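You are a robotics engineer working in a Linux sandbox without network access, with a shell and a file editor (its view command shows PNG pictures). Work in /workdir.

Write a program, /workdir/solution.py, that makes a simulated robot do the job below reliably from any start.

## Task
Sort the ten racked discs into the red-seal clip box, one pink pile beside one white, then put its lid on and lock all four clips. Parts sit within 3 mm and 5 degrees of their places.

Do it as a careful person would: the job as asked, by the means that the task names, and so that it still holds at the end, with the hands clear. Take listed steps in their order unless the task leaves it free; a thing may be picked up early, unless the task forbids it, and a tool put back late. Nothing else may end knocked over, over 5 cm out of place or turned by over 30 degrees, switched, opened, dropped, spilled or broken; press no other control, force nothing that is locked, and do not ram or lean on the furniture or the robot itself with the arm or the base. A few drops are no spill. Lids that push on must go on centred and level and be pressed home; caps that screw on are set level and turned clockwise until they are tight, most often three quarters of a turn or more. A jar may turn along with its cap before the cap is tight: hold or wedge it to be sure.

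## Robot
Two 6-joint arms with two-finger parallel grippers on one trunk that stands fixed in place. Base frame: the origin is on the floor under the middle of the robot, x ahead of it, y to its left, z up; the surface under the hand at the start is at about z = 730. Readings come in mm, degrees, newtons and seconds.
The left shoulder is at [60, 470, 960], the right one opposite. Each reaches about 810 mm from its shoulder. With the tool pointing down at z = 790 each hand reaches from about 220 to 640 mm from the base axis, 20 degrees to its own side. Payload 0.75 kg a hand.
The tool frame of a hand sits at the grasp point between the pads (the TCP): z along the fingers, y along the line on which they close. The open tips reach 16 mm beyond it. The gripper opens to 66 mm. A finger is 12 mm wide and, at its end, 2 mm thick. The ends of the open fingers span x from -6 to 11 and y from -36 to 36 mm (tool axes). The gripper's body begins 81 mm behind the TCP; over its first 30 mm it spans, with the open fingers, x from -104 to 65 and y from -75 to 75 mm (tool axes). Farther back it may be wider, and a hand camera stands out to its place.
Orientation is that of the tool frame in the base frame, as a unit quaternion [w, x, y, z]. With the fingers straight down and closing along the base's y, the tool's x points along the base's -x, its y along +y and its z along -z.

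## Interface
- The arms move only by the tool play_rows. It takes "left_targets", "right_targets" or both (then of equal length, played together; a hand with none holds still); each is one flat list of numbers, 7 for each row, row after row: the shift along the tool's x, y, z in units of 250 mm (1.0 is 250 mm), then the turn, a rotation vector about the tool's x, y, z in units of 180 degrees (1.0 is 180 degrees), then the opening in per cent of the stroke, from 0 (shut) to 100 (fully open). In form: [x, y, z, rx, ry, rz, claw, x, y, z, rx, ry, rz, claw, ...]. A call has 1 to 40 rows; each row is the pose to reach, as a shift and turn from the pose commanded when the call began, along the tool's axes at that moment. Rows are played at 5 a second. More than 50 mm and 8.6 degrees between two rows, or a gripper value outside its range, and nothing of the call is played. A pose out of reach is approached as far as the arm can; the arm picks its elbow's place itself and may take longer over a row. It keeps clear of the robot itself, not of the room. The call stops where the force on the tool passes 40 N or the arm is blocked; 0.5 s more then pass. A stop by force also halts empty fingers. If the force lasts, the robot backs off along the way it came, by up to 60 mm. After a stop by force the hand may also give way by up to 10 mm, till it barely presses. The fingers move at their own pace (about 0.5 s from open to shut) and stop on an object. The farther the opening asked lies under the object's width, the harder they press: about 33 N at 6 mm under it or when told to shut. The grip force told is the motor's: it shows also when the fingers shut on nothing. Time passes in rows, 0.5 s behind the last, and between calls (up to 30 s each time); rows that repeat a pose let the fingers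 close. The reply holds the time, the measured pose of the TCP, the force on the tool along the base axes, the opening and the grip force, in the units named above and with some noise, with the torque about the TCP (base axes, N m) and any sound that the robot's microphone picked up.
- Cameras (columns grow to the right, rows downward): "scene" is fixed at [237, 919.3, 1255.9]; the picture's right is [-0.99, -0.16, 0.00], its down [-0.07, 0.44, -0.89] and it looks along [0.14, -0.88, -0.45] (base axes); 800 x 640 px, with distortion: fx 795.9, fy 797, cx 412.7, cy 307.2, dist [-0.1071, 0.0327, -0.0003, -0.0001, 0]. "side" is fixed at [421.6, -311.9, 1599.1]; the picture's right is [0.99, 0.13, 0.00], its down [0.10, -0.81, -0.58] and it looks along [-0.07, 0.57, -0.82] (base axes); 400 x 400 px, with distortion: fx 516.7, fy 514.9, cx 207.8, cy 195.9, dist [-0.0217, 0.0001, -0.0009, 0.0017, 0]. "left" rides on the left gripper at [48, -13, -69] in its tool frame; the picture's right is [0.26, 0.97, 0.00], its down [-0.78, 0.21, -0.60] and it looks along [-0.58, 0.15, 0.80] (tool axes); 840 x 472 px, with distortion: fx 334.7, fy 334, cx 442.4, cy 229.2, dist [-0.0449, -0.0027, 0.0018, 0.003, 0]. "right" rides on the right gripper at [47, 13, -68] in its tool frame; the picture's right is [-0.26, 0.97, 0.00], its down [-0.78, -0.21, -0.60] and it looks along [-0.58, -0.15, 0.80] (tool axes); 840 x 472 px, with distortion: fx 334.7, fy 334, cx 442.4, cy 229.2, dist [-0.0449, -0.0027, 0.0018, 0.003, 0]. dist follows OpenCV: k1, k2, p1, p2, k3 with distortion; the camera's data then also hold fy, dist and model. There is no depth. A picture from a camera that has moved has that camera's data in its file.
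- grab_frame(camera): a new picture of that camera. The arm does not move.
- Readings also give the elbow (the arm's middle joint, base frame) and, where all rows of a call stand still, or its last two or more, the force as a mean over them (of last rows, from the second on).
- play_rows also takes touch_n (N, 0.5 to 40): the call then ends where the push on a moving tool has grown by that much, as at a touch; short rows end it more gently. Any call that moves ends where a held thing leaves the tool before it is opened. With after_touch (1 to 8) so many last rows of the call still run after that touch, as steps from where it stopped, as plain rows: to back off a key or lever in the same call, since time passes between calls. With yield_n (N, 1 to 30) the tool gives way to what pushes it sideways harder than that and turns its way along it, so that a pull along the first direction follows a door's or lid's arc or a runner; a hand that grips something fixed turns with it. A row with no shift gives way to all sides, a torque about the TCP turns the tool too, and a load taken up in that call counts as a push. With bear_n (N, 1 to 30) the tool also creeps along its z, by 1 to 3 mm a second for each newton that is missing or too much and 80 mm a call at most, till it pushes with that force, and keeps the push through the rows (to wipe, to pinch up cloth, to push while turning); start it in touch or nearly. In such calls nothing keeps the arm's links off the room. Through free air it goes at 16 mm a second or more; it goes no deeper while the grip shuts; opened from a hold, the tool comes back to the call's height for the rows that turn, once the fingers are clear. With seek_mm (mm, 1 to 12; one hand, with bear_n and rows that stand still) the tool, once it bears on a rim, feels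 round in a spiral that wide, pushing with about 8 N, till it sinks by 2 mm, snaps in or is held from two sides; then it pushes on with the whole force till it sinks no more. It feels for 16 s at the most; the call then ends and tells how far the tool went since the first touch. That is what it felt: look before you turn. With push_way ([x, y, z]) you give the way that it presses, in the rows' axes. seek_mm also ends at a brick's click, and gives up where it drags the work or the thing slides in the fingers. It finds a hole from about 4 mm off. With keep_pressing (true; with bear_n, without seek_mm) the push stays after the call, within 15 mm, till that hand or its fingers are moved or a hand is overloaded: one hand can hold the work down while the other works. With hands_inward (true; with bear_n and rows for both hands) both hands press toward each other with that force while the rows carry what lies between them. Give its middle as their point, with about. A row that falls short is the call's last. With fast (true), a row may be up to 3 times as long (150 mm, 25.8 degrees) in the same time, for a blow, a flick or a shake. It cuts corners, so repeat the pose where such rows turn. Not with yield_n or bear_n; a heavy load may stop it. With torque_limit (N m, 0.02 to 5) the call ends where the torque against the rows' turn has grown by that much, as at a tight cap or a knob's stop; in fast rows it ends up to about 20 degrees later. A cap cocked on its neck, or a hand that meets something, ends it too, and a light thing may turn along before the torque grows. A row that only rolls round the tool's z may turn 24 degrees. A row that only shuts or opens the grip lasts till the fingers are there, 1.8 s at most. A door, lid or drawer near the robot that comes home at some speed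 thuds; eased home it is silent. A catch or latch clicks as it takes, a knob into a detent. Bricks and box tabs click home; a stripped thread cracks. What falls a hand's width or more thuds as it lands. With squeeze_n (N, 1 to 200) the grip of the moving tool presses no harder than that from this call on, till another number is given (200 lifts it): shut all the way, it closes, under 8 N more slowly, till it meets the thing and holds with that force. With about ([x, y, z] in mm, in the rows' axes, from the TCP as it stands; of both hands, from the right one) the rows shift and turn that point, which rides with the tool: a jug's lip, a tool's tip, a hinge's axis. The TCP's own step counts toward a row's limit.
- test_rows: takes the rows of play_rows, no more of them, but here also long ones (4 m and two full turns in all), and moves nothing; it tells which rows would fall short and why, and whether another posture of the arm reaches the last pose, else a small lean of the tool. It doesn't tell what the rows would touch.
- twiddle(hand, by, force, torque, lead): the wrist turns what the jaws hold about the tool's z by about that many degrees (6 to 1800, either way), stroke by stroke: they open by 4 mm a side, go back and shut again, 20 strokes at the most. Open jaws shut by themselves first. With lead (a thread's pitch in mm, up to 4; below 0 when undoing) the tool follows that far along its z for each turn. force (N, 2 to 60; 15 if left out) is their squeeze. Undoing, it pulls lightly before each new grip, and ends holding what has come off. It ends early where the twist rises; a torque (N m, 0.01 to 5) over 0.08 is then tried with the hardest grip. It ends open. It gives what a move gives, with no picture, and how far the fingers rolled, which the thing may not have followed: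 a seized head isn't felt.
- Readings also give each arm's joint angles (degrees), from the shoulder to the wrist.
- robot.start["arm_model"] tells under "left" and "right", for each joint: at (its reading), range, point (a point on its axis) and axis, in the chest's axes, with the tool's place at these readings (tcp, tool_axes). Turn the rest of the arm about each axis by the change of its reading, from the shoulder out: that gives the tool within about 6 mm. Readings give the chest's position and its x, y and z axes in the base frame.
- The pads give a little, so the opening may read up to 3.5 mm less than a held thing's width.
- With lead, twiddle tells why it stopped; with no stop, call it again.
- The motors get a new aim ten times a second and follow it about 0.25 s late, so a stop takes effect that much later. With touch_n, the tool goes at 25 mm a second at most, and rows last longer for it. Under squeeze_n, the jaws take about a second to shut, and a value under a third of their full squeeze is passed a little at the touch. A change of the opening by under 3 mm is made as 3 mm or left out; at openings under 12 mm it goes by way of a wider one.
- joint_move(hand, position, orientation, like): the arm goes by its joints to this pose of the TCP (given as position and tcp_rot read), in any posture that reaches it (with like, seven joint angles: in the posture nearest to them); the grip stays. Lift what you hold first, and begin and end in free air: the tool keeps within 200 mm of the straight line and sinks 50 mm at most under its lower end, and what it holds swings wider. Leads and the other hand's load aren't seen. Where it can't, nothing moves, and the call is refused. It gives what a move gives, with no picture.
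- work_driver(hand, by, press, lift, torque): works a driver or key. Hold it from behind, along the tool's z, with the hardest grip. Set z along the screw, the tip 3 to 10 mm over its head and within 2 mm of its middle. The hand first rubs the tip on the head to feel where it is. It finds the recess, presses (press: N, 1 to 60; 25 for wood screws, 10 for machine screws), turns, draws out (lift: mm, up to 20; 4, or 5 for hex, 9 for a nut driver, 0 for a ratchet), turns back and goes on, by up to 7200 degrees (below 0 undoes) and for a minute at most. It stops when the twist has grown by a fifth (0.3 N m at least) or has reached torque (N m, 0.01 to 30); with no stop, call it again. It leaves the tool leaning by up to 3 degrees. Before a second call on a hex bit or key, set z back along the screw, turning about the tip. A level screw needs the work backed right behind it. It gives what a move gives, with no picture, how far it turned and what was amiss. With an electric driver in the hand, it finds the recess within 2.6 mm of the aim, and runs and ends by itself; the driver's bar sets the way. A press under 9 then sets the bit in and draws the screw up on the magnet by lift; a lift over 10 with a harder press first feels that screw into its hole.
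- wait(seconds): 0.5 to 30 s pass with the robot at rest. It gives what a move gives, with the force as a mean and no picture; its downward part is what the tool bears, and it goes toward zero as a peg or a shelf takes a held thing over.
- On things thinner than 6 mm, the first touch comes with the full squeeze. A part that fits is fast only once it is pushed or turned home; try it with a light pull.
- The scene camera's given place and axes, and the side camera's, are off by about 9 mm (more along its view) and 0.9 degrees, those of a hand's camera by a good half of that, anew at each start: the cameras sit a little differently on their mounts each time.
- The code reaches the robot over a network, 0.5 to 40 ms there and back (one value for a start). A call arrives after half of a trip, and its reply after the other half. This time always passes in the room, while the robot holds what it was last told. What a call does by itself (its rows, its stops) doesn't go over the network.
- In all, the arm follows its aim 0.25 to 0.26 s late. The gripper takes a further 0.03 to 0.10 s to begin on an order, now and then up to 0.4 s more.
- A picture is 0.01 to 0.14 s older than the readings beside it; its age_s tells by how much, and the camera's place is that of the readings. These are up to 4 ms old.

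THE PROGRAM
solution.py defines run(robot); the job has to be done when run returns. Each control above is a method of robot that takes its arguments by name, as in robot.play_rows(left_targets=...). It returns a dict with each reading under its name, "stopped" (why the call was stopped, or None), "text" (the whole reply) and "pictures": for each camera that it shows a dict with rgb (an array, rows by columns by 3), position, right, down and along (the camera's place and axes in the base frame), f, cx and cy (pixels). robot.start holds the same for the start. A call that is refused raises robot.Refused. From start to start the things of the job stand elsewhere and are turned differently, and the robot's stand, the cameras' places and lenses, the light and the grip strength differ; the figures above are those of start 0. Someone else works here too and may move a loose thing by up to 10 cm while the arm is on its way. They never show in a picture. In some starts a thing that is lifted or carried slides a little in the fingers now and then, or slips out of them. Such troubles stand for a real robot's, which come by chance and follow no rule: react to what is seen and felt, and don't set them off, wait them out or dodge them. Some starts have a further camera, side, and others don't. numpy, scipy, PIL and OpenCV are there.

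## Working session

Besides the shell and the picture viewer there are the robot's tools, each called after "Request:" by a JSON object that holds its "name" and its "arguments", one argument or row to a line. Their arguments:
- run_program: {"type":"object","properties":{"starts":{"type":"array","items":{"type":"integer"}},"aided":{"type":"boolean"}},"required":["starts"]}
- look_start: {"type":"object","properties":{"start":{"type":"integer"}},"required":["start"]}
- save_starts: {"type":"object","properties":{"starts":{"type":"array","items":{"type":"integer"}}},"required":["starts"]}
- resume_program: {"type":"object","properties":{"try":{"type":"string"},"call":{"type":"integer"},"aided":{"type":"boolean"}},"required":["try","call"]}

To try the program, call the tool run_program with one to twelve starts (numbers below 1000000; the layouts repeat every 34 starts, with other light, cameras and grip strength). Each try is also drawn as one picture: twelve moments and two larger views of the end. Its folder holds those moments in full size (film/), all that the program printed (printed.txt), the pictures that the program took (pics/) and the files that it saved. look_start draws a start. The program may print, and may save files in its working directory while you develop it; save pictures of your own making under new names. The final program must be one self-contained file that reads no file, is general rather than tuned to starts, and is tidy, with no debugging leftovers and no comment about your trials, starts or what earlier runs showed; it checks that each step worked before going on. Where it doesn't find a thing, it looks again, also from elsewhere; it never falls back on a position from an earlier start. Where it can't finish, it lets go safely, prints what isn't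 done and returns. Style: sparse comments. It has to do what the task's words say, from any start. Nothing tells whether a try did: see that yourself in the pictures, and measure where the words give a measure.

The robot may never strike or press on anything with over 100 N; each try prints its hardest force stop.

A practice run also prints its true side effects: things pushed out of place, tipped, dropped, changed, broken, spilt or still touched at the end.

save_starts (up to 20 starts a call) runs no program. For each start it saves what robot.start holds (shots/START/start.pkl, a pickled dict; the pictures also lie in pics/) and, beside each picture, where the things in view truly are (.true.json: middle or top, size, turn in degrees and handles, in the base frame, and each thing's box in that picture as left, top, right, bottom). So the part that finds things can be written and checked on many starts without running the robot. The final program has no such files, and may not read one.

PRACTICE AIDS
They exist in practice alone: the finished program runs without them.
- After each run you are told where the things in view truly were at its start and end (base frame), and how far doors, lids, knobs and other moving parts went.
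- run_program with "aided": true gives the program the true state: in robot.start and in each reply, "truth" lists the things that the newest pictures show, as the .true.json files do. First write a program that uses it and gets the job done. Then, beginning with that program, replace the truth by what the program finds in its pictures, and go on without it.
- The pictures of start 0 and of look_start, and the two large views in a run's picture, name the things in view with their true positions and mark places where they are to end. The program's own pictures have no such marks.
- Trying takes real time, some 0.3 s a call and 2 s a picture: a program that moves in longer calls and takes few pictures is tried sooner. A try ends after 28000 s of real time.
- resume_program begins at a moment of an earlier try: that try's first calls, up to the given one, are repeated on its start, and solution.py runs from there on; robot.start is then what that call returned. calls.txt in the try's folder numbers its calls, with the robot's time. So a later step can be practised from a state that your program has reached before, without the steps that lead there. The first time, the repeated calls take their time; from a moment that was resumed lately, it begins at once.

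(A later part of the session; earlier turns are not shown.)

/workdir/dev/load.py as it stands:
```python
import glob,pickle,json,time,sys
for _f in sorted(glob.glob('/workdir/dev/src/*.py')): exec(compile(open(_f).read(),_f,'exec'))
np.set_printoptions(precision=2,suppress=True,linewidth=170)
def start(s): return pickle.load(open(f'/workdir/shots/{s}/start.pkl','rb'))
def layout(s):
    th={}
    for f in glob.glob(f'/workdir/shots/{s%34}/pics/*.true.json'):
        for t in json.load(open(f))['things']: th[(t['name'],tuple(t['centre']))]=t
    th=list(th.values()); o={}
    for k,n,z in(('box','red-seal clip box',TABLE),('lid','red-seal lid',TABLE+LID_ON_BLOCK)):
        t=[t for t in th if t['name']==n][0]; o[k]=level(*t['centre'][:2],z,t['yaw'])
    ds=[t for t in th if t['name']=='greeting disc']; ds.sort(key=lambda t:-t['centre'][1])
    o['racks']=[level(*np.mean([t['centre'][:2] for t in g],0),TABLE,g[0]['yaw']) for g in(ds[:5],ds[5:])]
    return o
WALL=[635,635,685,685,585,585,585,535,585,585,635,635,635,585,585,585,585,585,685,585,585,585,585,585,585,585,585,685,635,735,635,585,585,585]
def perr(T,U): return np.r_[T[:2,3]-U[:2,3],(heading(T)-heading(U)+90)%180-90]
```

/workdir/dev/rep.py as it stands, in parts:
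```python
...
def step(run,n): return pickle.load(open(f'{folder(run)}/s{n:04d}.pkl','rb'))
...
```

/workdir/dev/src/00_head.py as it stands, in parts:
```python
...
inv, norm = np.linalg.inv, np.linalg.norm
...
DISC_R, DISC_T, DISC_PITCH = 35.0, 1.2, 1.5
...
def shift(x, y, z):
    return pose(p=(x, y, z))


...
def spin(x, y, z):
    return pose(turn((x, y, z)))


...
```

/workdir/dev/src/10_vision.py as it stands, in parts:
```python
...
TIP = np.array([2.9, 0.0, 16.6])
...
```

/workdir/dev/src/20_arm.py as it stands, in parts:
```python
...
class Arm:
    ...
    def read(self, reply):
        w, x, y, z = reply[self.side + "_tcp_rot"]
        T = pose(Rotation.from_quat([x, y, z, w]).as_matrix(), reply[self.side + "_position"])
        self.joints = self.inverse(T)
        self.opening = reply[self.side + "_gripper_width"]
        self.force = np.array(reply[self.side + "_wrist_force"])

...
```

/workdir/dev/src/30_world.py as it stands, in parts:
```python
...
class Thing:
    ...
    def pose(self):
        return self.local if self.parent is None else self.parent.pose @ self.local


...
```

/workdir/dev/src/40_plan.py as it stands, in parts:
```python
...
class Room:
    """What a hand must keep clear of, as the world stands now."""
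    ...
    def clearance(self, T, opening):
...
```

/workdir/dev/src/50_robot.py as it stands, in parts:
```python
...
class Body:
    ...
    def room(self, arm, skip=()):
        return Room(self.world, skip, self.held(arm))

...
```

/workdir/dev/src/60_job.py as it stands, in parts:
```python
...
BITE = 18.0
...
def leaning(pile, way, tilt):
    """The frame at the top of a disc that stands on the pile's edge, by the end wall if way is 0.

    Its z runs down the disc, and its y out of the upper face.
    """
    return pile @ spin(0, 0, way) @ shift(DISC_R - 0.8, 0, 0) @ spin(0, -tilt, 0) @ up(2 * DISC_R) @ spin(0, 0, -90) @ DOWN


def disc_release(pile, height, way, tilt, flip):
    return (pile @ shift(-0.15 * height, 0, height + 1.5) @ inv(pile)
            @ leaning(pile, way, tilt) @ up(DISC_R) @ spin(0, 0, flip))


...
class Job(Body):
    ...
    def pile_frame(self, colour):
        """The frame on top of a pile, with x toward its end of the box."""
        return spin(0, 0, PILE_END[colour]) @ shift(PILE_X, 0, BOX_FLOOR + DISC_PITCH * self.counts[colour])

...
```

View /workdir/dev/m.png

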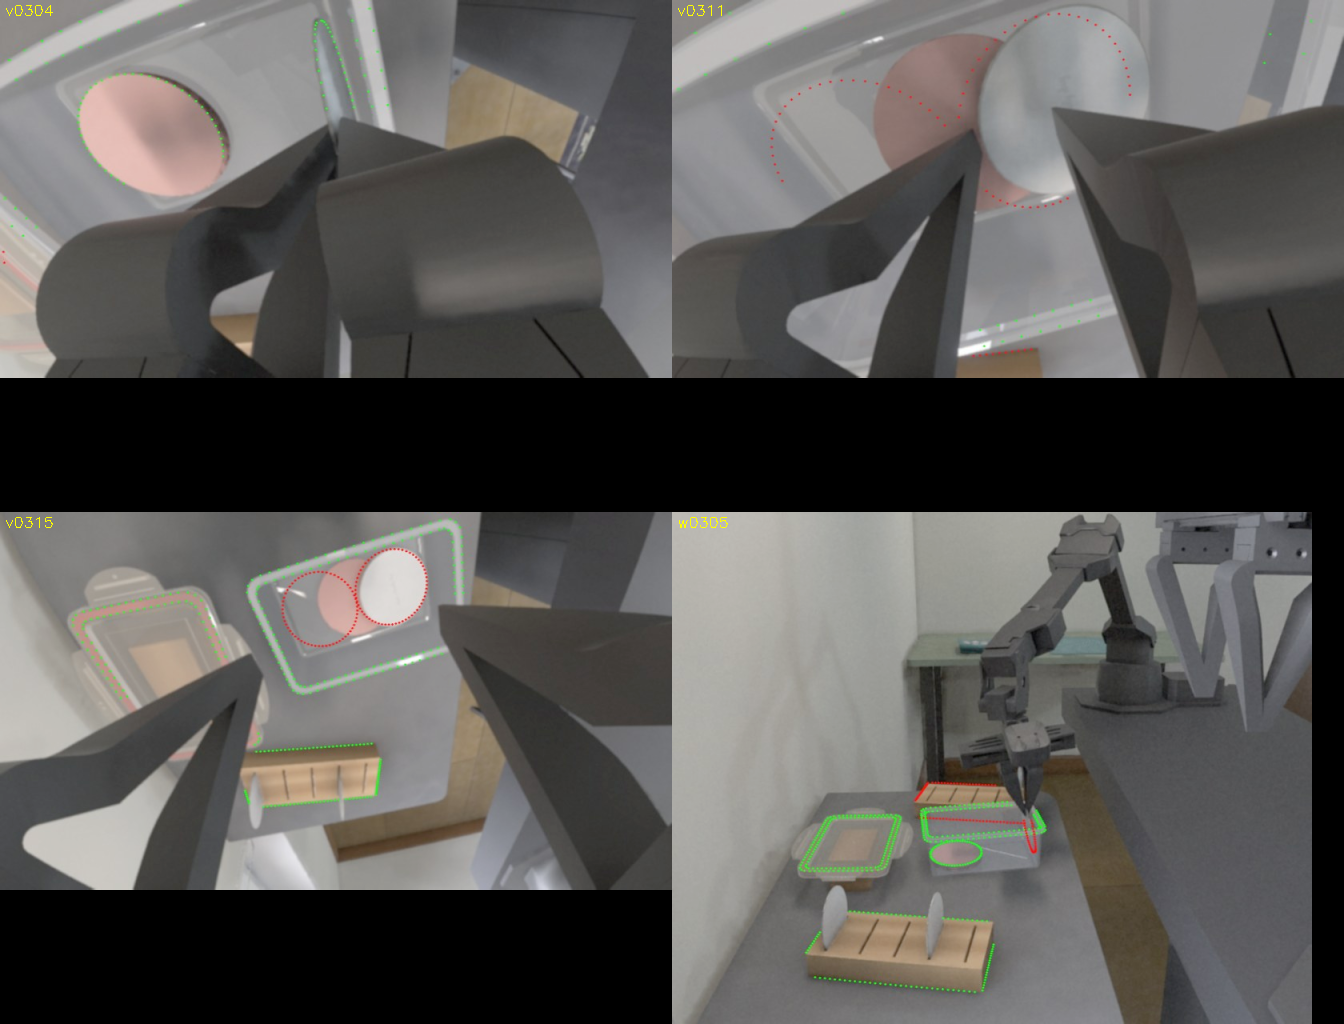

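```bash
cd /workdir; cat dev/src/40_plan.py dev/src/50_robot.py
```

```text
# ---------------------------------------------------------------- planning

class Solid:
    """A convex part that rides with the tool, and the extra room it should be given."""

    def __init__(self, points, room):
        hull = ConvexHull(points)
        self.points, self.room = hull.points[hull.vertices], room
        self.planes = np.unique(hull.equations.round(4), axis=0)

    def distance(self, P):
        return (P @ self.planes[:, :3].T + self.planes[:, 3]).max(1).min()


FINGER = [Solid(FINGER_HULLS[0], 0), Solid(np.vstack([FINGER_HULLS[1], grid((-28, 24), (2, 30), (-81,))]), 1)]
PALM = [Solid(grid((-22, 22), (-75, 75), (-111, -81)), 6),
        Solid(grid((-38, 38), (-36, 36), (-235, -111)), 6),
        Solid(np.vstack([grid((-125, -90), (-23, 23), (-150, -93)), grid((-20,), (-23, 23), (-150, -110))]), 6),
        Solid(grid((20, 68), (-30, 30), (-100, -62)), 4)]
LID_SHAPE = np.vstack([grid((-1, 1), (-1, 1), (-7.5, 3)) * (*half, 1) for half in
                       (LID, (HINGE[0] + FLAP_LENGTH, FLAP_HALF[0]), (FLAP_HALF[1], HINGE[1] + FLAP_LENGTH))])
DISC_SHAPE = np.vstack([circle(DISC_R, 12) + Y, circle(DISC_R, 12) - Y])


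def border(hx, hy, z, step):
    xs, ys = (np.linspace(-h, h, int(2 * h / step) + 2) for h in (hx, hy))
    return np.vstack([grid(xs, (-hy, hy), (z,)), grid((-hx, hx), ys, (z,))])


CLOUDS = {"rack": np.vstack([border(RACK[0] - d, RACK[1], RACK[2], 9) for d in (0, 20)]),
          "box": np.vstack([border(79, 51.5, 60, 5), border(74.4, 46.9, 60, 4), border(73.8, 46.3, 42, 9)]),
          "lid": np.vstack([border(*LID, 3, 7), border(HINGE[0] + FLAP_LENGTH, FLAP_HALF[0] - 8, 3, 9),
                            border(FLAP_HALF[1] - 10, HINGE[1] + FLAP_LENGTH, 3, 9)]),
          "block": border(*BLOCK, 7),
          "turret": np.vstack([apply(up(z) @ spin(90, 0, 0), circle(r, 40))
                               for z, r in ((-120, 100), *((z, 78) for z in range(-105, 61, 15)))]),
          "disc": np.vstack([circle(DISC_R, 40), circle(22, 14)])}


class Room:
    """What a hand must keep clear of, as the world stands now."""

    def __init__(self, world, skip=(), held=None):
        clouds = [grid((BENCH_EDGE,), np.arange(-500, 600, 10), (BENCH_TOP,))]
        clouds += [arm.shoulder + CLOUDS["turret"] for arm in world.arms.values()]
        clouds += [apply(t.pose, CLOUDS[t.kind]) for t in world.loose
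                   if t.local is not None and not isinstance(t.parent, Arm) and t not in skip]
        clouds += [apply(T, CLOUDS["disc"]) for disc, T in world.standing()
                   if disc is not world.current or not isinstance(world.disc.parent, Arm)]
        if world.block_pose is not None:
            clouds.append(apply(world.block_pose, CLOUDS["block"]))
        self.points, self.to_wall = np.vstack(clouds), -inv(world.wall.pose)[0]
        self.load = []
        if held is not None:
            self.load = [Solid(apply(held.local, LID_SHAPE if held.kind == "lid" else DISC_SHAPE), 0)]

    def clearance(self, T, opening):
        P = apply(inv(T), self.points)
        P = np.vstack([P[norm(P - (0, 0, -60), axis=1) < 230], (0, 0, 999)])
        least = np.inf
        for solids, sign, out in ((PALM + self.load, 1, 0), (FINGER, 1, opening / 2), (FINGER, -1, opening / 2)):
            mirror = np.array([1, sign, 1])
            for solid in solids:
                x, y, z = apply(T, (solid.points + out * Y) * mirror).T
                wall = self.to_wall[0] * x + self.to_wall[1] * y + self.to_wall[3]
                fixed = np.min([z - TABLE, wall, np.maximum(x - BENCH_EDGE, z - BENCH_TOP)])
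                least = min(least, min(fixed, solid.distance(P * mirror - out * Y)) - solid.room)
        return least


def crowded(world, thing):
    """Whether a rack, or the lid with the box under it, all but touches something else."""
    own = apply(thing.pose, CLOUDS["box" if thing is world.lid else "rack"])[:, :2]
    others = [apply(t.pose, CLOUDS[t.kind]) for t in world.loose if t is not thing and t.parent is None]
    others = np.vstack([*others, apply(world.block_pose, CLOUDS["block"])])
    return own[:, 0].min() < BENCH_EDGE + 4 or distance_matrix(own, others[:, :2]).min() < 6


def strain(arm, q):
    """How awkward a posture is, and how far it lies from the present one."""
    near_limit = np.maximum(14 - np.minimum(q - JOINT_LOW, JOINT_HIGH - q), 0).sum()
    return 0.5 * near_limit + 0.02 * abs(q[3]) + 0.01 * abs(q[5]) + 0.008 * abs(q - arm.joints).sum()


def choose(arm, room, options, opening, need=2.0, ample=10.0):
    """The best of (cost, poses, plan) options that the arm reaches with room to spare: (cost, plan) or None."""
    ranked = []
    for cost, poses, plan in options:
        postures = []
        for T in poses:
            postures.append(arm.aim(T))
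            if not arm.reaches(postures[-1]):
                break
        else:
            if abs(np.diff(postures, axis=0)).max(initial=0) < 60:
                cost += max(strain(arm, q) for q in postures) + arm.whim * RNG.random()
                ranked.append((cost, poses, plan))
    best = None
    for cost, poses, plan in sorted(ranked, key=lambda option: option[0]):
        if best and cost >= best[0]:
            break
        clearance = np.inf
        for T, width in zip(poses, np.broadcast_to(opening, len(poses))):
            clearance = min(clearance, room.clearance(T, width))
            if clearance < need:
                break
        cost += 10 * max(ample - clearance, 0) / (ample - need)
        if clearance >= need and (best is None or cost < best[0]):
            best = cost, plan
    return best


def joint_path(arm, a, b, step=36.0):
    middle = arm.forward((a + b) / 2)
    length, angle = np.add(gap(arm.forward(a), middle), gap(middle, arm.forward(b)))
    n = int(max(2, np.ceil(length / step), np.ceil(angle / 6.5), np.ceil(abs(b - a).max() / 9)))
    return [a + (b - a) * i / n for i in range(1, n + 1)]


def raised(arm, q, height):
    T = arm.forward(q)
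    inward = unit((arm.shoulder - T[:3, 3]) * (1, 1, 0))
    return np.clip(arm.inverse(shift(*height * (Z + 0.4 * inward)) @ T), JOINT_LOW, JOINT_HIGH)


def route(arm, room, goal, opening):
    """A path of readings to the goal, as low and direct as leaves room on the way."""
    start = arm.joints
    ends = [room.clearance(arm.true_pose(q), opening) for q in (start, goal)]
    best = None
    for first, last in ((0, 0), (40, 0), (0, 40), (40, 40), (90, 40), (40, 90), (90, 90), (150, 150), (230, 230)):
        stations = [start] + [raised(arm, q, h) for q, h in ((start, first), (goal, last)) if h] + [goal]
        path = [q for a, b in zip(stations, stations[1:]) for q in joint_path(arm, a, b)]
        spare = min(room.clearance(arm.true_pose(q), opening)
                    - min(24, ends[0] - 2 + 2 * (i + 1), ends[1] - 2 + 2 * (len(path) - 1 - i))
                    for i, q in enumerate(path))
        if spare >= 0:
            return path
        if best is None or spare > best[0]:
            best = spare, path
    if best[0] < -14:
        raise Trouble("no clear way for the arm")
    return best[1]


def sighting(R, mount, target, distance, aside):
    """The tool's pose, turned by R, at which its camera sees the target clear of the fingers."""
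    return pose(R, target - R @ (mount[:3, 3] * (1, 0, 1) + distance * unit(np.array([-0.36, aside, 1]))))


# ------------------------------------------------------- moving and looking

class Body:
    """Moves the arms and takes pictures, keeping the world estimate up to date."""

    def __init__(self, robot):
        self.robot = robot
        self.arms = {side: Arm(side, robot.start) for side in SIDES}
        self.world = World(self.arms, View("scene", robot.start["pictures"]["scene"]))
        self.parked = set()
        self.clicks = self.snaps = 0
        self.lost = True

    def take(self, reply):
        self.clicks += reply["text"].count("click")
        self.snaps += reply["text"].count("snap")
        for arm in self.arms.values():
            before = arm.joints
            arm.read(reply)
            self.world.travelled(arm, arm.joints - before)

    def send(self, arm, commands, openings, pressing=False):
        """Plays joint commands; raises Trouble if the arm was stopped or fell short."""
        self.parked.discard(arm)
        try:
            reply = self.robot.play_rows(**{arm.side + "_targets": arm.rows(commands, openings)})
        except self.robot.Refused as refusal:
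            raise Trouble(f"a move was refused ({refusal})") from None
        self.take(reply)
        arm.command, arm.asked = commands[-1], openings[-1]
        if "left the tool" in (reply["stopped"] or ""):
            self.lose(self.held(arm))
        resting = arm.joints - arm.lags(arm.joints).mean(0)
        length, angle = gap(arm.forward(resting), arm.forward(arm.command))
        if reply["stopped"] or (not pressing and (length > 22 or angle > 7)):
            arm.command, arm.in_step = arm.joints if reply["stopped"] else resting, False
            raise Trouble(f"the {arm.side} arm did not get there ({reply['stopped'] or 'it fell short'})")

    def push(self, arm, commands, openings):
        """Plays commands that lie beyond what the tool touches."""
        rows = [(q, opening) for a, b, opening in zip([arm.command, *commands], commands, openings)
                for q in dense(arm, [a, b])]
        self.send(arm, *zip(*rows), pressing=True)

    def resync(self, arm):
        """In free air, gives an absolute command, so that later rows start from a known pose."""
        command = arm.joints - arm.lags(arm.joints).mean(0)
        T = arm.forward(command)
        x, y, z, w = Rotation.from_matrix(T[:3, :3]).as_quat().tolist()
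        try:
            self.take(self.robot.joint_move(hand=arm.side, position=T[:3, 3].tolist(), orientation=[w, x, y, z]))
        except self.robot.Refused:
            return
        arm.command, arm.in_step = command, True

    def follow(self, arm, path, opening=None, rest=1):
        """Leads an arm along a path of readings."""
        commands = arm.commands(path)
        commands = dense(arm, [arm.command] + commands) + commands[-1:] * rest
        for i in range(0, len(commands), 40):
            part = commands[i:i + 40]
            self.send(arm, part, [arm.asked if opening is None else opening] * len(part))

    def straight(self, arm, *goals, step=12.0, **options):
        """Moves the tool straight through true poses, step mm a row."""
        path = []
        for start, goal in zip((arm.pose, *goals), goals):
            length, angle = gap(start, goal)
            n = int(max(1, np.ceil(length / step), np.ceil(angle / min(6, step / 2))))
            path += [arm.aim(blend(start, goal, i / n)) for i in range(1, n + 1)]
        if any(abs(b - a).max() > 35 or b[2] < 5 for a, b in zip([arm.joints] + path, path)):
            raise Trouble("a straight move is out of the arm's reach")
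        self.follow(arm, path, **options)

    def nudge(self, arm, goal, within=0.6, tries=3):
        """Brings the tool to a true pose nearby, in free air, learning the joints' lag on the way."""
        for _ in range(tries):
            before, wanted = arm.joints, arm.aim(goal)
            if norm(apply(arm.pose, TIP) - apply(goal, TIP)) < within and gap(arm.pose, goal)[1] < min(within, 0.6):
                return
            self.straight(arm, goal, step=6, rest=2)
            miss = np.clip(arm.joints - wanted, -0.6, 0.6) * (abs(wanted - before) > 0.03)
            share = np.where(wanted > before, [[0.8], [0.2]], [[0.2], [0.8]])
            arm.trim = np.clip(arm.trim + share * miss, -1.2, 1.2)

    def grip(self, arm, opening, rows=3):
        self.send(arm, [arm.command] * rows, [opening] * rows)

    def held(self, arm):
        return next((t for t in (self.world.disc, self.world.lid) if t.parent is arm), None)

    def lose(self, thing):
        """Notes that a thing has slipped out of the fingers."""
        world = self.world
        if thing is world.disc:
            world.drop_disc()
        elif thing is world.lid:
            world.place(thing, level(*thing.pose[:2, 3], thing.height, heading(thing.pose)), 10 * RESTING)
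            self.lost = True

    def room(self, arm, skip=()):
        return Room(self.world, skip, self.held(arm))

    def travel(self, arm, goal, opening=None):
        """Takes the tool to a true pose round whatever is in the way, the other arm parked."""
        for other in self.arms.values():
            if other is not arm:
                self.park(other)
        self.go(arm, goal, opening)

    def go(self, arm, goal, opening=None):
        if not arm.in_step:
            self.resync(arm)
        wide = max(arm.opening, opening or 0)
        path = route(arm, self.room(arm), arm.aim(goal), wide)
        last = path[-1] - path[-2]
        self.follow(arm, path[:-1] + [path[-1] - share * last for share in (0.4, 0.12, 0)], opening, rest=2)

    def park(self, arm):
        if arm not in self.parked:
            self.go(arm, shift(250, arm.shoulder[1], 1080) @ DOWN)
            self.parked.add(arm)

    def picture(self, name):
        view = View(name, self.robot.grab_frame(camera=name)["pictures"][name])
        self.world.predict(view)
        for arm in self.arms.values():
            to_camera = inv(view.pose) @ arm.pose
            for hull, sign in itertools.product(FINGER_HULLS, (1, -1)):
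                view.hide(apply(to_camera, (hull + arm.opening / 2 * Y) * (1, sign, 1)))
            if arm.side != name:
                for solid in PALM:
                    view.hide(apply(to_camera, solid.points))
                joints = (arm.shoulder - 100 * Z, arm.shoulder, arm.elbow(arm.joints), apply(arm.pose, -HAND * Z))
                for ends in zip(joints, joints[1:]):
                    view.hide(apply(inv(view.pose), np.vstack([end + grid(*[(-35, 35)] * 3) for end in ends])))
        return view


def dense(arm, commands):
    """Fills in commands so that no row is too long; the first is left out."""
    out = []
    for a, b in zip(commands, commands[1:]):
        length, angle = gap(arm.forward(a), arm.forward(b))
        n = int(max(1, np.ceil(length / 44), np.ceil(angle / 7.8)))
        out += [b] if n == 1 else dense(arm, [a + (b - a) * i / n for i in range(n + 1)])
    return out
```

```bash
cd /workdir; cat dev/src/00_head.py | sed -n 1,60p; cat dev/rep.py; cat dev/lay.py; grep -h "  plan " runs/05[3-9]*/log.txt | sed -E 's/.*\(([-0-9]+), ([0-9]+), ([0-9]+)\)\)/\1 \2/' | sort | uniq -c | sort -k3,3n -k2,2n
```

```text
"""Sort the racked discs into the clip box, put its lid on and lock the clips.

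Lengths are in mm, angles in degrees, poses are 4 x 4 matrices.
"""
import contextlib
import itertools

import cv2
import numpy as np
from scipy.linalg import block_diag
from scipy.ndimage import maximum_filter1d
from scipy.spatial import ConvexHull, distance_matrix
from scipy.spatial.transform import Rotation

inv, norm = np.linalg.inv, np.linalg.norm
X, Y, Z = np.eye(3)
RNG = np.random.default_rng(0)
SIDES = ("left", "right")
TABLE, TABLE_EDGE = 730.0, 250.0
BENCH_EDGE, BENCH_TOP = 185.0, 835.0

DISC_R, DISC_T, DISC_PITCH = 35.0, 1.2, 1.5
SLOTS = (-72.0, -36.0, 0.0, 36.0, 72.0)
RACK = np.array([41.2, 90.3, 27.5])
DISC_IN_RACK = 45.0
BOX = np.array([79.5, 52.0, 60.0])
BOX_FLOOR = 2.2
PILE_X = 35.3
# The lid's frame lies in the plane of its seal.
LID = np.array([82.5, 55.0])
LID_ON_TABLE, LID_ON_BLOCK, LID_ON_BOX = 7.5, 48.25, 63.6
BLOCK = np.array([45.0, 25.0, 45.0])
HINGE = np.array([83.0, 54.4])
FLAP_HALF, FLAP_LENGTH = (28.7, 52.5), 21.0


class Trouble(Exception):
    """A step could not be done."""


# ---------------------------------------------------------------- geometry

def turn(v):
    return Rotation.from_rotvec(np.radians(v)).as_matrix()


def rotvec(R):
    return Rotation.from_matrix(R[:3, :3]).as_rotvec(degrees=True)


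def pose(R=np.eye(3), p=(0, 0, 0)):
    T = np.eye(4)
    T[:3, :3], T[:3, 3] = R, p
    return T


def shift(x, y, z):
    return pose(p=(x, y, z))


import os,tempfile
exec(open('/workdir/dev/load.py').read())
_d=os.getcwd(); os.chdir(tempfile.mkdtemp()); exec(open('/workdir/dev/aid.py').read()); os.chdir(_d); E=type('E',(Dbg,),{}); _register()
class Replay:
    def __init__(s,run,j): s.files=sorted((f for f in glob.glob(run+'/pics/*.png') if '/000_' not in f),key=lambda f:int(f.split('/')[-1].split('_')[0])); s.pic=j.pic; s.n=0; s.things=j.truth
    def grab_frame(s,camera):
        f=s.files[s.pic]; s.pic+=1; assert camera in f,f
        p=json.load(open(f[:-3]+'json')); p['rgb']=cv2.imread(f)[:,:,::-1]; s.file=f
        return {'pictures':{camera:p}}
def folder(run): return glob.glob(f'/workdir/runs/{run}' if '_' in str(run) else f'/workdir/runs/{run:03d}_*')[0]
def at(run,n):
    run=folder(run); j=pickle.load(open(f'{run}/l{n:04d}.pkl','rb')); j.robot=Replay(run,j)
    side=j.robot.files[j.pic].split('_')[-1][:-4]
    return j,j.arms.get(side)
def step(run,n): return pickle.load(open(f'{folder(run)}/s{n:04d}.pkl','rb'))
def looks(run): return [int(f[-8:-4]) for f in sorted(glob.glob(f'{folder(run)}/l[0-9]*.pkl'))]
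# lay.py RUN... : where each disc came to rest, against where it was let go
exec(open('/workdir/dev/rep.py').read())
exec(open('/workdir/dev/piles.py').read().split('for run in')[0].split('\n',2)[2])
rows=[]
for d in sorted(sum((glob.glob(f'/workdir/runs/{int(a):03d}_*') for a in sys.argv[1:] if a.isdigit()),[])):
    ss=sorted(glob.glob(d+'/s0*.pkl')); ls=looks(d.split('/')[-1]); txt=open(d+'/log.txt').read(); prev={}
    for f,g in zip(ss,ss[1:]):
        j=pickle.load(open(f,'rb'))
        if not isinstance(j.world.disc.parent,Arm): continue
        k=pickle.load(open(g,'rb')); col=j.world.current.colour
        if k.counts[col]==j.counts[col]: continue
        a,b=int(f[-8:-4]),int(g[-8:-4]); blk=txt.split(f'== #{a} ')[1].split('\n== ')[0]
        plan=eval(re.findall(r'plan \w+ \(.*?, (\(.*?\))\)',blk)[0]); sg=1 if col=='pink' else -1
        num=lambda s:np.array(s.split(),float)
        m=re.findall(r'inbox\[(.*?)\] err\[(.*?)\]',blk); r=tops(k.truth,k.world.box.pose)
        if not m or not r: continue
        est,err=num(m[-1][0]),num(m[-1][1]); own=[p for p in r[1] if p[0]*sg>0]
        if len(own)!=k.counts[col]: continue
        ys=[p[1]*sg for p in own]; moved=max([abs(x-y) for x,y in zip(ys,prev.get(col,[]))],default=0); prev[col]=ys
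        arm=j.world.disc.parent; h=j.world.disc.local
        rows.append((d.split('start')[-1],arm.side[0],col[0],len(own),*plan,h[0,3],est[1]*sg,(est-err)[1]*sg,ys[-1],own[-1][0]*sg-PILE_X,moved,heading(k.world.box.pose@spin(0,0,PILE_END[col]))))
pickle.dump(rows,open('/tmp/lay.pkl','wb'))
A=np.array([r[3:] for r in rows],float); rms=lambda v:np.sqrt(np.mean(np.square(v)))
print(len(A),'rms est %.2f true at release %.2f rest %.2f  rest-release %.2f moved>1.5: %d'%(rms(A[:,5]),rms(A[:,6]),rms(A[:,7]),rms(A[:,7]-A[:,6]),(A[:,9]>1.5).sum()))
for r in rows:
    if abs(r[10])>2.3 or r[12]>1.6: print(*[f'{x:.1f}' if isinstance(x,float) else x for x in r])
for name,c in (('n',0),('way',1),('tilt',2),('flip',3)):
    print(name,' '.join(f'{v:.0f}:n{(A[:,c]==v).sum()} m{np.mean((A[:,7]-A[:,6])[A[:,c]==v]):.1f} r{rms(A[A[:,c]==v,7]):.1f}' for v in np.unique(A[:,c])))
      2 0 0
      4   plan white None
      6   plan pink None
     11 0 8
     18 0 16
     86 0 24
```

```bash
cd /workdir; cat > dev/t_let.py <<'E'
exec(open('/workdir/dev/rep.py').read())
j=step('059_start96',292); w=j.world; room=Room(w); held=shift(*TIP+(DISC_R-BITE)*Z)
pile=w.box.pose@j.pile_frame('white')
def ld(slope,way,tilt,flip,o):
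    top = pose(leaning(pile, way, tilt)[:3, :3], leaning(pile, way, 90 - slope)[:3, 3])
    return top @ shift(0, o / 2 + 1, 8) @ spin(0, 0, flip) @ shift(*-TIP)
for tilt in (0,8,16,24,32,40):
    T0=disc_release(pile,0,0,tilt,0)@inv(held); sl=np.linspace(74-tilt,15,6)
    print(tilt,'start',[round(room.clearance(T0,o),1) for o in (2,9,14,28)],'now',[round(room.clearance(ld(s,0,tilt,0,28),28),1) for s in sl],'ramp',[round(room.clearance(ld(s,0,tilt,0,o),o),1) for s,o in zip(sl,np.linspace(12,28,6))])
print(TIP)
E
python3 dev/t_let.py; grep -l "plan.*(0, [08], " runs/05[3-9]*/log.txt; for f in $(grep -l "plan.*(0, [08], " runs/05[3-9]*/log.txt); do echo $f; grep -A9 -E "plan.*\(0, [08], " $f | grep -E "plan|LEAN" | sed -E 's/.*(plan.*|Ebox\[[^]]*\]).*/\1/' | tr '\n' ' '; echo; done
```

```text
0 start [np.float64(-0.8), np.float64(-0.4), np.float64(-2.0), np.float64(4.5)] now [np.float64(0.6), np.float64(3.7), np.float64(11.5), np.float64(14.5), np.float64(9.6), np.float64(11.1)] ramp [np.float64(8.2), np.float64(15.4), np.float64(20.4), np.float64(14.5), np.float64(12.8), np.float64(11.1)]
8 start [np.float64(6.9), np.float64(3.7), np.float64(1.4), np.float64(-0.6)] now [np.float64(1.8), np.float64(10.3), np.float64(17.5), np.float64(20.1), np.float64(14.5), np.float64(11.0)] ramp [np.float64(16.1), np.float64(22.0), np.float64(26.3), np.float64(20.1), np.float64(17.5), np.float64(11.0)]
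16 start [np.float64(14.7), np.float64(11.5), np.float64(9.2), np.float64(2.8)] now [np.float64(9.4), np.float64(17.0), np.float64(23.5), np.float64(23.5), np.float64(20.1), np.float64(11.1)] ramp [np.float64(24.1), np.float64(28.8), np.float64(26.5), np.float64(23.5), np.float64(20.1), np.float64(11.1)]
24 start [np.float64(18.3), np.float64(18.5), np.float64(17.1), np.float64(10.6)] now [np.float64(17.5), np.float64(22.9), np.float64(22.3), np.float64(19.5), np.float64(16.8), np.float64(10.5)] ramp [np.float64(27.1), np.float64(24.8), np.float64(22.3), np.float64(19.5), np.float64(15.9), np.float64(10.5)]
32 start [np.float64(17.2), np.float64(17.2), np.float64(17.2), np.float64(17.2)] now [np.float64(21.1), np.float64(18.9), np.float64(16.8), np.float64(12.5), np.float64(8.5), np.float64(4.2)] ramp [np.float64(21.1), np.float64(18.1), np.float64(15.4), np.float64(12.2), np.float64(8.5), np.float64(4.2)]
40 start [np.float64(5.0), np.float64(5.0), np.float64(5.0), np.float64(5.0)] now [np.float64(8.4), np.float64(5.6), np.float64(2.5), np.float64(0.4), np.float64(-1.9), np.float64(-4.5)] ramp [np.float64(5.5), np.float64(4.1), np.float64(2.3), np.float64(0.4), np.float64(-1.9), np.float64(-4.5)]
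[ 2.9  0.  16.6]
runs/058_start78/log.txt
runs/058_start83/log.txt
runs/058_start87/log.txt
runs/059_start96/log.txt
runs/058_start78/log.txt
plan white (np.float64(4.606446201269158), (0, 8, 0)) Ebox[-6.9  0.5  0.1] 
runs/058_start83/log.txt
plan pink (np.float64(6.054968129635094), (0, 8, 0))   #58 l t0.1 o28.6 corr[-0.2  0.6 -0.4] r1:26/26 !box:11/19 disc:37/42 LEAN[34.7 -0.6  8.8] slope5 finger-0.2 true plan pink (np.float64(5.918406827520718), (0, 8, 0)) Ebox[-0.9  0.5 -0.2] plan pink (np.float64(5.952575206527599), (0, 8, 0))   #254 l t0.1 o28.6 corr[-0.3  0.1 -0.4] r1:26/26 !box:13/23 disc:45/45 P:23/23 W:18/18 LEAN[35.6 -1.3 10.7] slope9 finger0.1 true[37. -1. 11.]T171 Ebox[-1.9  0.8 -0. ] plan pink (np.float64(6.1921401196372114), (0, 8, 0)) Ebox[-1.2  0.9 -0. ] Ebox[-2.9  0.7  0. ] plan pink (np.float64(5.5326401182812415), (0, 8, 0)) Ebox[-2.4  0.5  0.1] Ebox[-5.3  0.5  0.1] plan pink (np.float64(5.4026849469360245), (0, 8, 0)) Ebox[-2.6  0.5 -0. ] 
runs/058_start87/log.txt
plan pink (np.float64(10.268837027556971), (0, 8, 0))   #255 r t0.1 o28.5 corr[ 0.2  0.1 -0.1] !r0:14/19 !box:14/20 disc:39/40 P:10/10 W:27/27 LEAN[35.2  0.8 13.5] slope12 finger3.4 true[37.1  1.5 14. ]T14   #257 r t0.1 o28.3 corr[0.1 0.  0.2] !r0:9/18 !box:12/18 disc:38/41 P:10/10 W:27/27 LEAN[35.3 -0.3 13. ] slope12 finger2.8 true[36.2  0.4 13. ]T13 plan pink (np.float64(8.553280352008539), (0, 0, 0))   #286 r t0.2 o28.3 corr[-0.2 -0.1 -0.2] !r0:7/17 !box:14/21 disc:31/41 P:11/11 W:29/29 LEAN[35.   0.3 14. ] slope10 finger1.5 true plan pink (np.float64(9.065011748299217), (0, 0, 0))   #353 r t0.1 o28.3 corr[ 0.  -0.1  0.2] !r0:13/21 !box:14/22 disc:27/35 P:11/11 W:30/30 LEAN[35.5  1.2 15.9] slope12 finger-1.5 true   #355 r t0.1 o28.3 corr[-0.  -0.1  0. ] !r0:12/24 !box:10/17 disc:29/34 P:11/11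 W:32/32 LEAN[35.7  1.2 15. ] slope11 finger-6.1 true 
runs/059_start96/log.txt
plan white (np.float64(4.4844499985276425), (0, 8, 0)) Ebox[ 5.1 -6.6 -0.8] plan white (np.float64(6.99390700856124), (0, 8, 180)) Ebox[-1.4 -7.6 -0.6] Ebox[-0.5 -7.7 -0.6] plan white (np.float64(7.0926823087248145), (0, 8, 180)) Ebox[ 3.7 -6.8 -0.6] 
```

```bash
cd /workdir; cat dev/src/30_world.py; grep -H "scene#" runs/059_*/log.txt | grep -v -E "slide \[ ?-?0\. +-?0\. +-?0\.\]" | cut -c6-200
```

```text
# ------------------------------------------------------------------- world

RESTING = np.array([1, 1, 0.01, 0.01, 0.01, 0.6])
SLIDING = {"disc": np.array([5, 0.2, 7, 0.3, 0, 0.3]), "lid": np.array([4, 4, 4, 4, 4, 3])}
FACE = np.vstack([circle(r, n) for r, n in ((8, 5), (16, 10), (23, 14), (29, 18))])


class Thing:
    """Something whose pose is tracked, relative to the base, to a tool or to another thing."""

    def __init__(self, kind):
        self.kind = kind
        self.parent = self.local = None
        self.height = TABLE + (LID_ON_BLOCK if kind == "lid" else 0)
        self.share = self.weakest = 0.0
        self.count = self.visible = self.misses = 0
        self.tracked = True
        self.slid = np.zeros(3)

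    @property
    def pose(self):
        return self.local if self.parent is None else self.parent.pose @ self.local


class Disc:
    """One of the ten discs, with the colour seen on it so far."""

    def __init__(self, rack, slot):
        self.rack, self.slot, self.seat = rack, slot, shift(0, slot, DISC_IN_RACK)
        self.red = self.weight = 0.0

    def drawn(self, height):
        """Its pose when drawn this far out of the slot, rolled toward the rack's middle so that it cannot jam."""
        roll = np.sign(self.slot) * min(0.7 + 0.4 * height, 9)
        return self.rack.pose @ shift(0, self.slot, RACK[2]) @ spin(roll, 0, 0) @ up(DISC_IN_RACK - RACK[2] + height)

    @property
    def colour(self):
        return "pink" if self.red > 0.1 * self.weight else "white"


class World:
    """A Kalman filter over the arms' errors, the cameras and the things."""

    def __init__(self, arms, scene):
        self.arms = arms
        self.racks = [Thing("rack"), Thing("rack")]
        self.box, self.lid = Thing("box"), Thing("lid")
        self.disc = Thing("disc")
        self.piles = {"pink": Thing("disc"), "white": Thing("disc")}
        self.wall = Thing("wall")
        self.wall.local, self.wall.tracked, self.wall_score = shift(530, 0, TABLE), False, 0
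        self.loose = [*self.racks, self.box, self.lid]
        self.things = [*self.loose, self.disc, *self.piles.values(), self.wall]
        self.cameras = {name: Thing("camera") for name in (*SIDES, "scene")}
        self.racked = [Disc(rack, slot) for rack in self.racks for slot in SLOTS]
        self.current = None
        self.block_pose = None
        self.block, first = {}, 0
        for key in [*arms.values(), *self.cameras.values(), *self.things]:
            self.block[key] = slice(first, first + (len(ARM_DOUBT) if isinstance(key, Arm) else 6))
            first = self.block[key].stop
        self.cover = np.zeros((first, first))
        for side, arm in arms.items():
            self.doubt(arm, ARM_DOUBT)
            self.place(self.cameras[side], arm.given_mount, np.zeros(6), arm)
        self.place(self.cameras["scene"], scene.given, (7, 7, 14, 0.8, 0.8, 0.8))

    def doubt(self, key, sigma):
        self.cover[self.block[key], self.block[key]] += np.diag(np.square(sigma))

    def place(self, thing, local, sigma=np.zeros(6), parent=None):
        thing.local, thing.parent = local, parent
        self.cover[self.block[thing]] = self.cover[:, self.block[thing]] = 0
        self.doubt(thing, sigma)

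    def travelled(self, arm, angles):
        """The part of a joint's error that varies with posture is forgotten as the joint turns."""
        keep = np.exp(-abs(angles) / 25)
        fade = np.ones(len(self.cover))
        fade[self.block[arm]][15:] = keep
        self.cover *= np.outer(fade, fade)
        self.doubt(arm, np.r_[np.zeros(15), REST_DOUBT * np.sqrt(1 - keep ** 2)])
        arm.error[15:] *= keep

    def frame(self, key, state, known):
        """The pose of a tool or thing at this state, and its change with the state."""
        if key not in known:
            block, slope = self.block[key], np.zeros((6, len(state)))
            if isinstance(key, Arm):
                T, slope[:, block] = key.locate(state[block])
            else:
                T, slope[:, block] = key.local @ twist(state[block]), np.eye(6)
                if key.parent is not None:
                    above, moves = self.frame(key.parent, state, known)
                    T, slope = above @ T, slope + adjoint(T) @ moves
            known[key] = T, slope
        return known[key]

    def predict(self, view):
        view.pose = self.cameras[view.name].pose

    def standing(self):
        """The discs outside the box whose places are known, with their poses."""
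        found = [(d, d.rack.pose @ d.seat) for d in self.racked
                 if d.rack.local is not None and d is not self.current]
        return found + [(self.current, self.disc.pose)] if self.current else found

    def drop_disc(self):
        self.current = self.disc.parent = self.disc.local = None

    def hidden(self, eye, P, thing=None):
        hidden = np.zeros(len(P), bool)
        for _, T in self.standing():
            hidden |= behind_disc(T, eye, P)
        if isinstance(self.lid.parent, Arm) and thing is not self.lid:
            hidden |= behind_lid(self.lid.pose, eye, P)
        return hidden

    def outline(self, view, thing):
        T, eye = thing.pose, view.pose[:3, 3]
        edges = OUTLINES[thing.kind](apply(inv(T), eye))
        P = apply(T, edges.points)
        hidden = self.hidden(eye, P, thing)
        if thing.parent in self.racks:
            hidden |= P[:, 2] < TABLE + RACK[2] + 3
        return edges.only(~hidden)

    def fit(self, view, things, guess=True):
        """Fits the state to a picture, and notes for each thing how well it agrees."""
        outlines = {thing: self.outline(view, thing) for thing in things}
        outlines = {thing: edges for thing, edges in outlines.items() if len(edges.points)}
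        for thing in things:
            thing.share, thing.count, thing.visible = 0.0, 0, 0

        # Each outline may also be a little off in this picture alone.
        n = len(self.cover)
        slack = [0.15 + 0.001 * norm(thing.pose[:3, 3] - view.pose[:3, 3]) for thing in outlines]
        prior = block_diag(self.cover, np.diag(np.square(np.outer(slack, (1, 1, 2, 0.7, 0.7, 0.5)).ravel())))

        def matches(state, reach):
            known, pairs = {}, []
            camera, slope = self.frame(self.cameras[view.name], state, known)
            for i, (thing, edges) in enumerate(outlines.items()):
                own = slice(n + 6 * i, n + 6 * i + 6)
                T, moves = self.frame(thing, state, known)
                match = Match(view, edges, inv(camera) @ T @ twist(state[own]), reach)
                J = match.by_camera @ slope + match.by_thing @ moves
                J[:, own] = match.by_thing
                pairs.append((match, J))
            return pairs

        zero = np.zeros(len(prior))
        if not outlines:
            return zero, self.cover
        state, spread = gamble(matches, prior, zero) if guess else (zero, 9)
        tries = [settle(matches, prior, state, spread)]
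        for _ in range(3 if spread > 10 else 0):
            if agreement(tries[-1][2])[0] > 0.85:
                break
            again = gamble(matches, prior, tries[-1][0] * RNG.integers(2))[0]
            tries.append(settle(matches, prior, again, spread))
        state, cover, pairs = max(tries, key=lambda t: agreement(t[2])[1])
        for thing, (match, _) in zip(outlines, pairs):
            thing.count, thing.visible = int(match.good.sum()), int(match.visible.sum())
            thing.share = thing.count / max(thing.visible, 1)
            thing.weakest = match.weakest(match.side)
            if thing.kind != "disc":
                # A thing that has slid along one of its sides still fits that side.
                thing.share = min(thing.share, 1.4 * match.weakest(match.side % 2))
        return state[:n], cover[:n, :n]

    def update(self, view, things=None):
        """Takes in a picture. Things that do not lie on its edges are left out; returns the others."""
        things = [t for t in things or self.things if t.local is not None and t.tracked]
        for thing in things:
            if thing.parent is None:
                self.doubt(thing, 0.12 * RESTING)
        while things:
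            state, cover = self.fit(view, things)
            bad = [t for t in things if t.share < 0.55 and t.count]
            if not bad:
                self.accept(state, cover)
                break
            things.remove(min(bad, key=lambda t: t.share))
        self.predict(view)
        return [t for t in things if t.count >= (10 if t.kind == "disc" else 16)]

    def accept(self, state, cover):
        self.cover = (cover + cover.T) / 2
        for key, block in self.block.items():
            if isinstance(key, Arm):
                key.error += state[block]
            elif key.local is not None:
                key.local = key.local @ twist(state[block])

    def read_colours(self, view, seen):
        eye, red = view.pose[:3, 3], view.channels["red"]
        grey = np.median(red[::4, ::4])
        for disc, T in self.standing():
            if (self.disc if disc is self.current else disc.rack) not in seen:
                continue
            P = apply(T, FACE)
            uv = view.pixels(P)
            keep = view.shows(uv) & ~self.hidden(eye, P) & (P[:, 2] > TABLE + RACK[2] + 6)
            distance = norm(eye - T[:3, 3])
            width = 2 * DISC_R * view.focal[0] * abs((eye - T[:3, 3]) @ T[:3, 1]) / distance ** 2
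            if keep.sum() >= 6 and width > 9:
                weight = keep.mean() * min(width, 40)
                disc.red += weight * np.clip(np.median(sample(red, uv[keep])) - grey, -0.05, 0.25)
                disc.weight += weight

    def follow_slide(self, view, thing, least=0.0):
        """Seeks a held thing that may have slid in the fingers, by least or more. Returns whether it was found."""
        before = self.cover.copy()
        self.doubt(thing, SLIDING[thing.kind])
        state, cover = self.fit(view, [thing])
        found = thing.share > 0.78 and thing.count >= 15 and norm(state[self.block[thing]][:3]) >= least
        self.cover = before
        if found:
            self.accept(state, cover)
        return found

    def find(self, view, thing, near=None, height=None):
        """Looks for a thing all over the table, or near a pose. Returns whether it was found."""
        before, best = (thing.local, self.cover.copy(), thing.count, thing.visible), None
        for T in candidates(view, thing.kind, height or thing.height, near):
            if near is not None and T[:, 0] @ near[:, 0] < 0:
                T = T @ spin(0, 0, 180)
            if any(overlap(thing.kind, T, t) for t in self.loose if t is not thing):
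                continue
            self.place(thing, T, (60, 60, 0.3, 0.1, 0.1, 20))
            state, cover = self.fit(view, [thing], guess=False)
            enough = thing.count >= 52 and thing.weakest > 0.55 if thing.kind == "rack" else thing.count >= 66
            if enough and thing.share > 0.7 and (best is None or thing.count * thing.share > best[0]):
                best = (thing.count * thing.share, T, state, cover, thing.count, thing.visible)
        if best is None:
            thing.local, self.cover, thing.count, thing.visible = before
            return False
        _, thing.local, state, cover, thing.count, thing.visible = best
        thing.height = height or thing.height
        for disc in self.racked:
            if disc.rack is thing and near is None:
                disc.red = disc.weight = 0.0
        self.accept(state, cover)
        self.predict(view)
        return True

    def find_wall(self, view):
        """Takes the wall's place from this picture if it shows there better than in any before."""
        score, T = table_edge(view, self.lid.pose)
        if score > max(self.wall_score, 4):
            # The wall shares the errors of the lid, beside which it was seen.
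            wall, lid, A = self.block[self.wall], self.block[self.lid], adjoint(inv(self.lid.pose) @ T)
            self.cover[wall] = A @ self.cover[lid]
            self.cover[:, wall] = self.cover[:, lid] @ A.T
            self.wall.local, self.wall_score = T, score


def overlap(kind, T, other):
    """Whether a thing at T would lie well inside another."""
    if other.local is None or other.parent is not None or not other.tracked:
        return False
    size = {"rack": RACK[:2], "box": BOX[:2], "lid": LID}
    inner = grid((-0.7, -0.35, 0, 0.35, 0.7), (-0.7, 0, 0.7), (0,)) * (*size[kind], 1)
    return bool((abs(apply(inv(other.pose) @ T, inner)[:, :2]) < size[other.kind] - 5).all(1).any())


def candidates(view, kind, height, near=None, count=6):
    """The poses at which a thing's rectangle best fits the picture as laid out on the table."""
    cell = 2.0
    middle, half = ((430, 110), 235) if near is None else (near[:2, 3], 125)
    axis = (np.arange(2 * half + 1) - half) * cell
    gx, gy = np.meshgrid(axis, axis)
    channel, heights, size = {"rack": ("wood", (0, RACK[2]), RACK[:2]), "box": ("light", (57.5,), (77, 49.5)),
                              "lid": ("red", (0,), (76.6, 49.3))}[kind]
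    layers = []
    for z in heights:
        uv = view.pixels(np.stack([gx + middle[0], gy + middle[1], 0 * gx + height + z], -1))
        layer = cv2.GaussianBlur(sample(view.channels[channel], uv), (0, 0), 0.7)
        layers.append(np.where(view.shows(uv), layer / view.floor[channel], np.nan).astype(np.float32))
    peaks = []
    for yaw in range(0, 180, 3):
        R = about("z", yaw)[:2, :2]
        warp = np.c_[R, half - R @ (half, half)]
        maps = [cv2.warpAffine(m, warp, m.shape, flags=cv2.INTER_LINEAR | cv2.WARP_INVERSE_MAP,
                               borderValue=np.nan) for m in layers]
        eye = R.T @ (view.pose[:2, 3] - middle)
        score = 0
        for k, sign in itertools.product((0, 1), (1, -1)):
            if kind == "rack":
                low, high = (np.roll(m, 2 * sign, 1 - k) - np.roll(m, -2 * sign, 1 - k) for m in maps)
                edge = np.where((eye[k] - (gx, gy)[k]) * sign > 0, low, high) / 6
            else:
                edge = (maps[0] - np.maximum(np.roll(maps[0], 3, 1 - k), np.roll(maps[0], -3, 1 - k))) / 2
            edge = np.nan_to_num(np.clip(edge, -0.3, 1))
            length = int(2 * (size[1 - k] - 8) / cell) | 1
            line = cv2.blur(edge, (1, length) if k == 0 else (length, 1))
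            line = cv2.dilate(line, np.ones((1, 3) if k == 0 else (3, 1)))
            score = score + np.roll(line, -sign * round(size[k] / cell), 1 - k)
        for _ in range(3):
            row, col = np.unravel_index(score.argmax(), score.shape)
            peaks.append((score[row, col], *(R @ (axis[col], axis[row]) + middle), yaw))
            score[max(row - 12, 0):row + 13, max(col - 12, 0):col + 13] = -9
    kept = []
    for _, x, y, yaw in sorted(peaks, reverse=True):
        again = any(np.hypot(x - a, y - b) < 20 and abs((yaw - c + 90) % 180 - 90) < 20 for a, b, c in kept)
        if 180 < x < 720 and not again and len(kept) < count:
            kept.append((x, y, yaw))
    return [level(x, y, height, yaw) for x, y, yaw in kept]


def table_edge(view, lid):
    """How clearly the grey table meets the lighter, warmer wall behind the lid, and the frame of that edge."""
    xs, found = np.arange(42, 240, 2.0), []
    P = grid(xs, np.arange(-380, 381, 8.0), (0,))
    for yaw in np.arange(-3, 3.1, 0.5):
        T = level(*lid[:2, 3], TABLE, yaw)
        uv = view.pixels(apply(T, P)).reshape(len(xs), -1, 2)
        clear = view.shows(uv) & ~behind_lid(lid, view.pose[:3, 3], apply(T, P)).reshape(len(xs), -1)
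        tint = sample(view.channels["light"], uv) + 5 * sample(view.channels["wood"], uv)
        score = (np.clip(tint[4:] - tint[:-4], -0.4, 0.4) * clear[4:] * clear[:-4]).sum(1)
        score = np.convolve(score, np.ones(3) / 3, "same")
        found.append((score.max(), T @ shift(xs[2 + score.argmax()], 0, 0)))
    return max(found, key=lambda edge: edge[0])


def flap_haze(view, lid, k, wall):
    """How much lighter than the table it is where flap k would stand out; None if the picture cannot tell."""
    F = lid @ spin(0, 0, 90 * k) @ shift(HINGE[k % 2], 0, 1)
    eye = apply(inv(F), view.pose[:3, 3])
    P = grid((7, 10, 13, 26, 29, 32), np.linspace(-0.7, 0.7, 11) * FLAP_HALF[k % 2], (0,))
    rays = apply(F, P) - view.pose[:3, 3]
    behind = (view.pose[0, 3] + rays[:, 0] / rays[:, 2] * (TABLE - view.pose[2, 3])).reshape(6, 11)
    uv = view.pixels(apply(F, P)).reshape(6, 11, 2)
    light, wood = (sample(view.channels[name], uv) for name in ("light", "wood"))
    usable = (view.shows(uv) & (behind > TABLE_EDGE) & (behind < wall[0, 3] - 15)).all(0)
    usable &= (np.ptp(wood, axis=0) < 0.1) & (np.ptp(light[3:], axis=0) < 0.15)
    if eye[0] > 0.15 * eye[2] or usable.sum() < 5:
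        return None
    return np.median((light[:3].min(0) - light[3:].mean(0))[usable])
059_start72/log.txt:  scene#165 r0:103/104 r1:14/69 box:140/143 lid:132/160 disc:27/30 slide [-3.9  0.1 -3.6]
059_start72/log.txt:  scene#244 r0:103/104 r1:60/83 box:147/150 lid:132/160 disc:27/31 slide [-3.1  0.  -6.7]
059_start72/log.txt:  scene#282 r0:104/104 r1:57/82 box:143/147 lid:133/160 disc:26/29 slide [-1.1  0.  -6. ]
```

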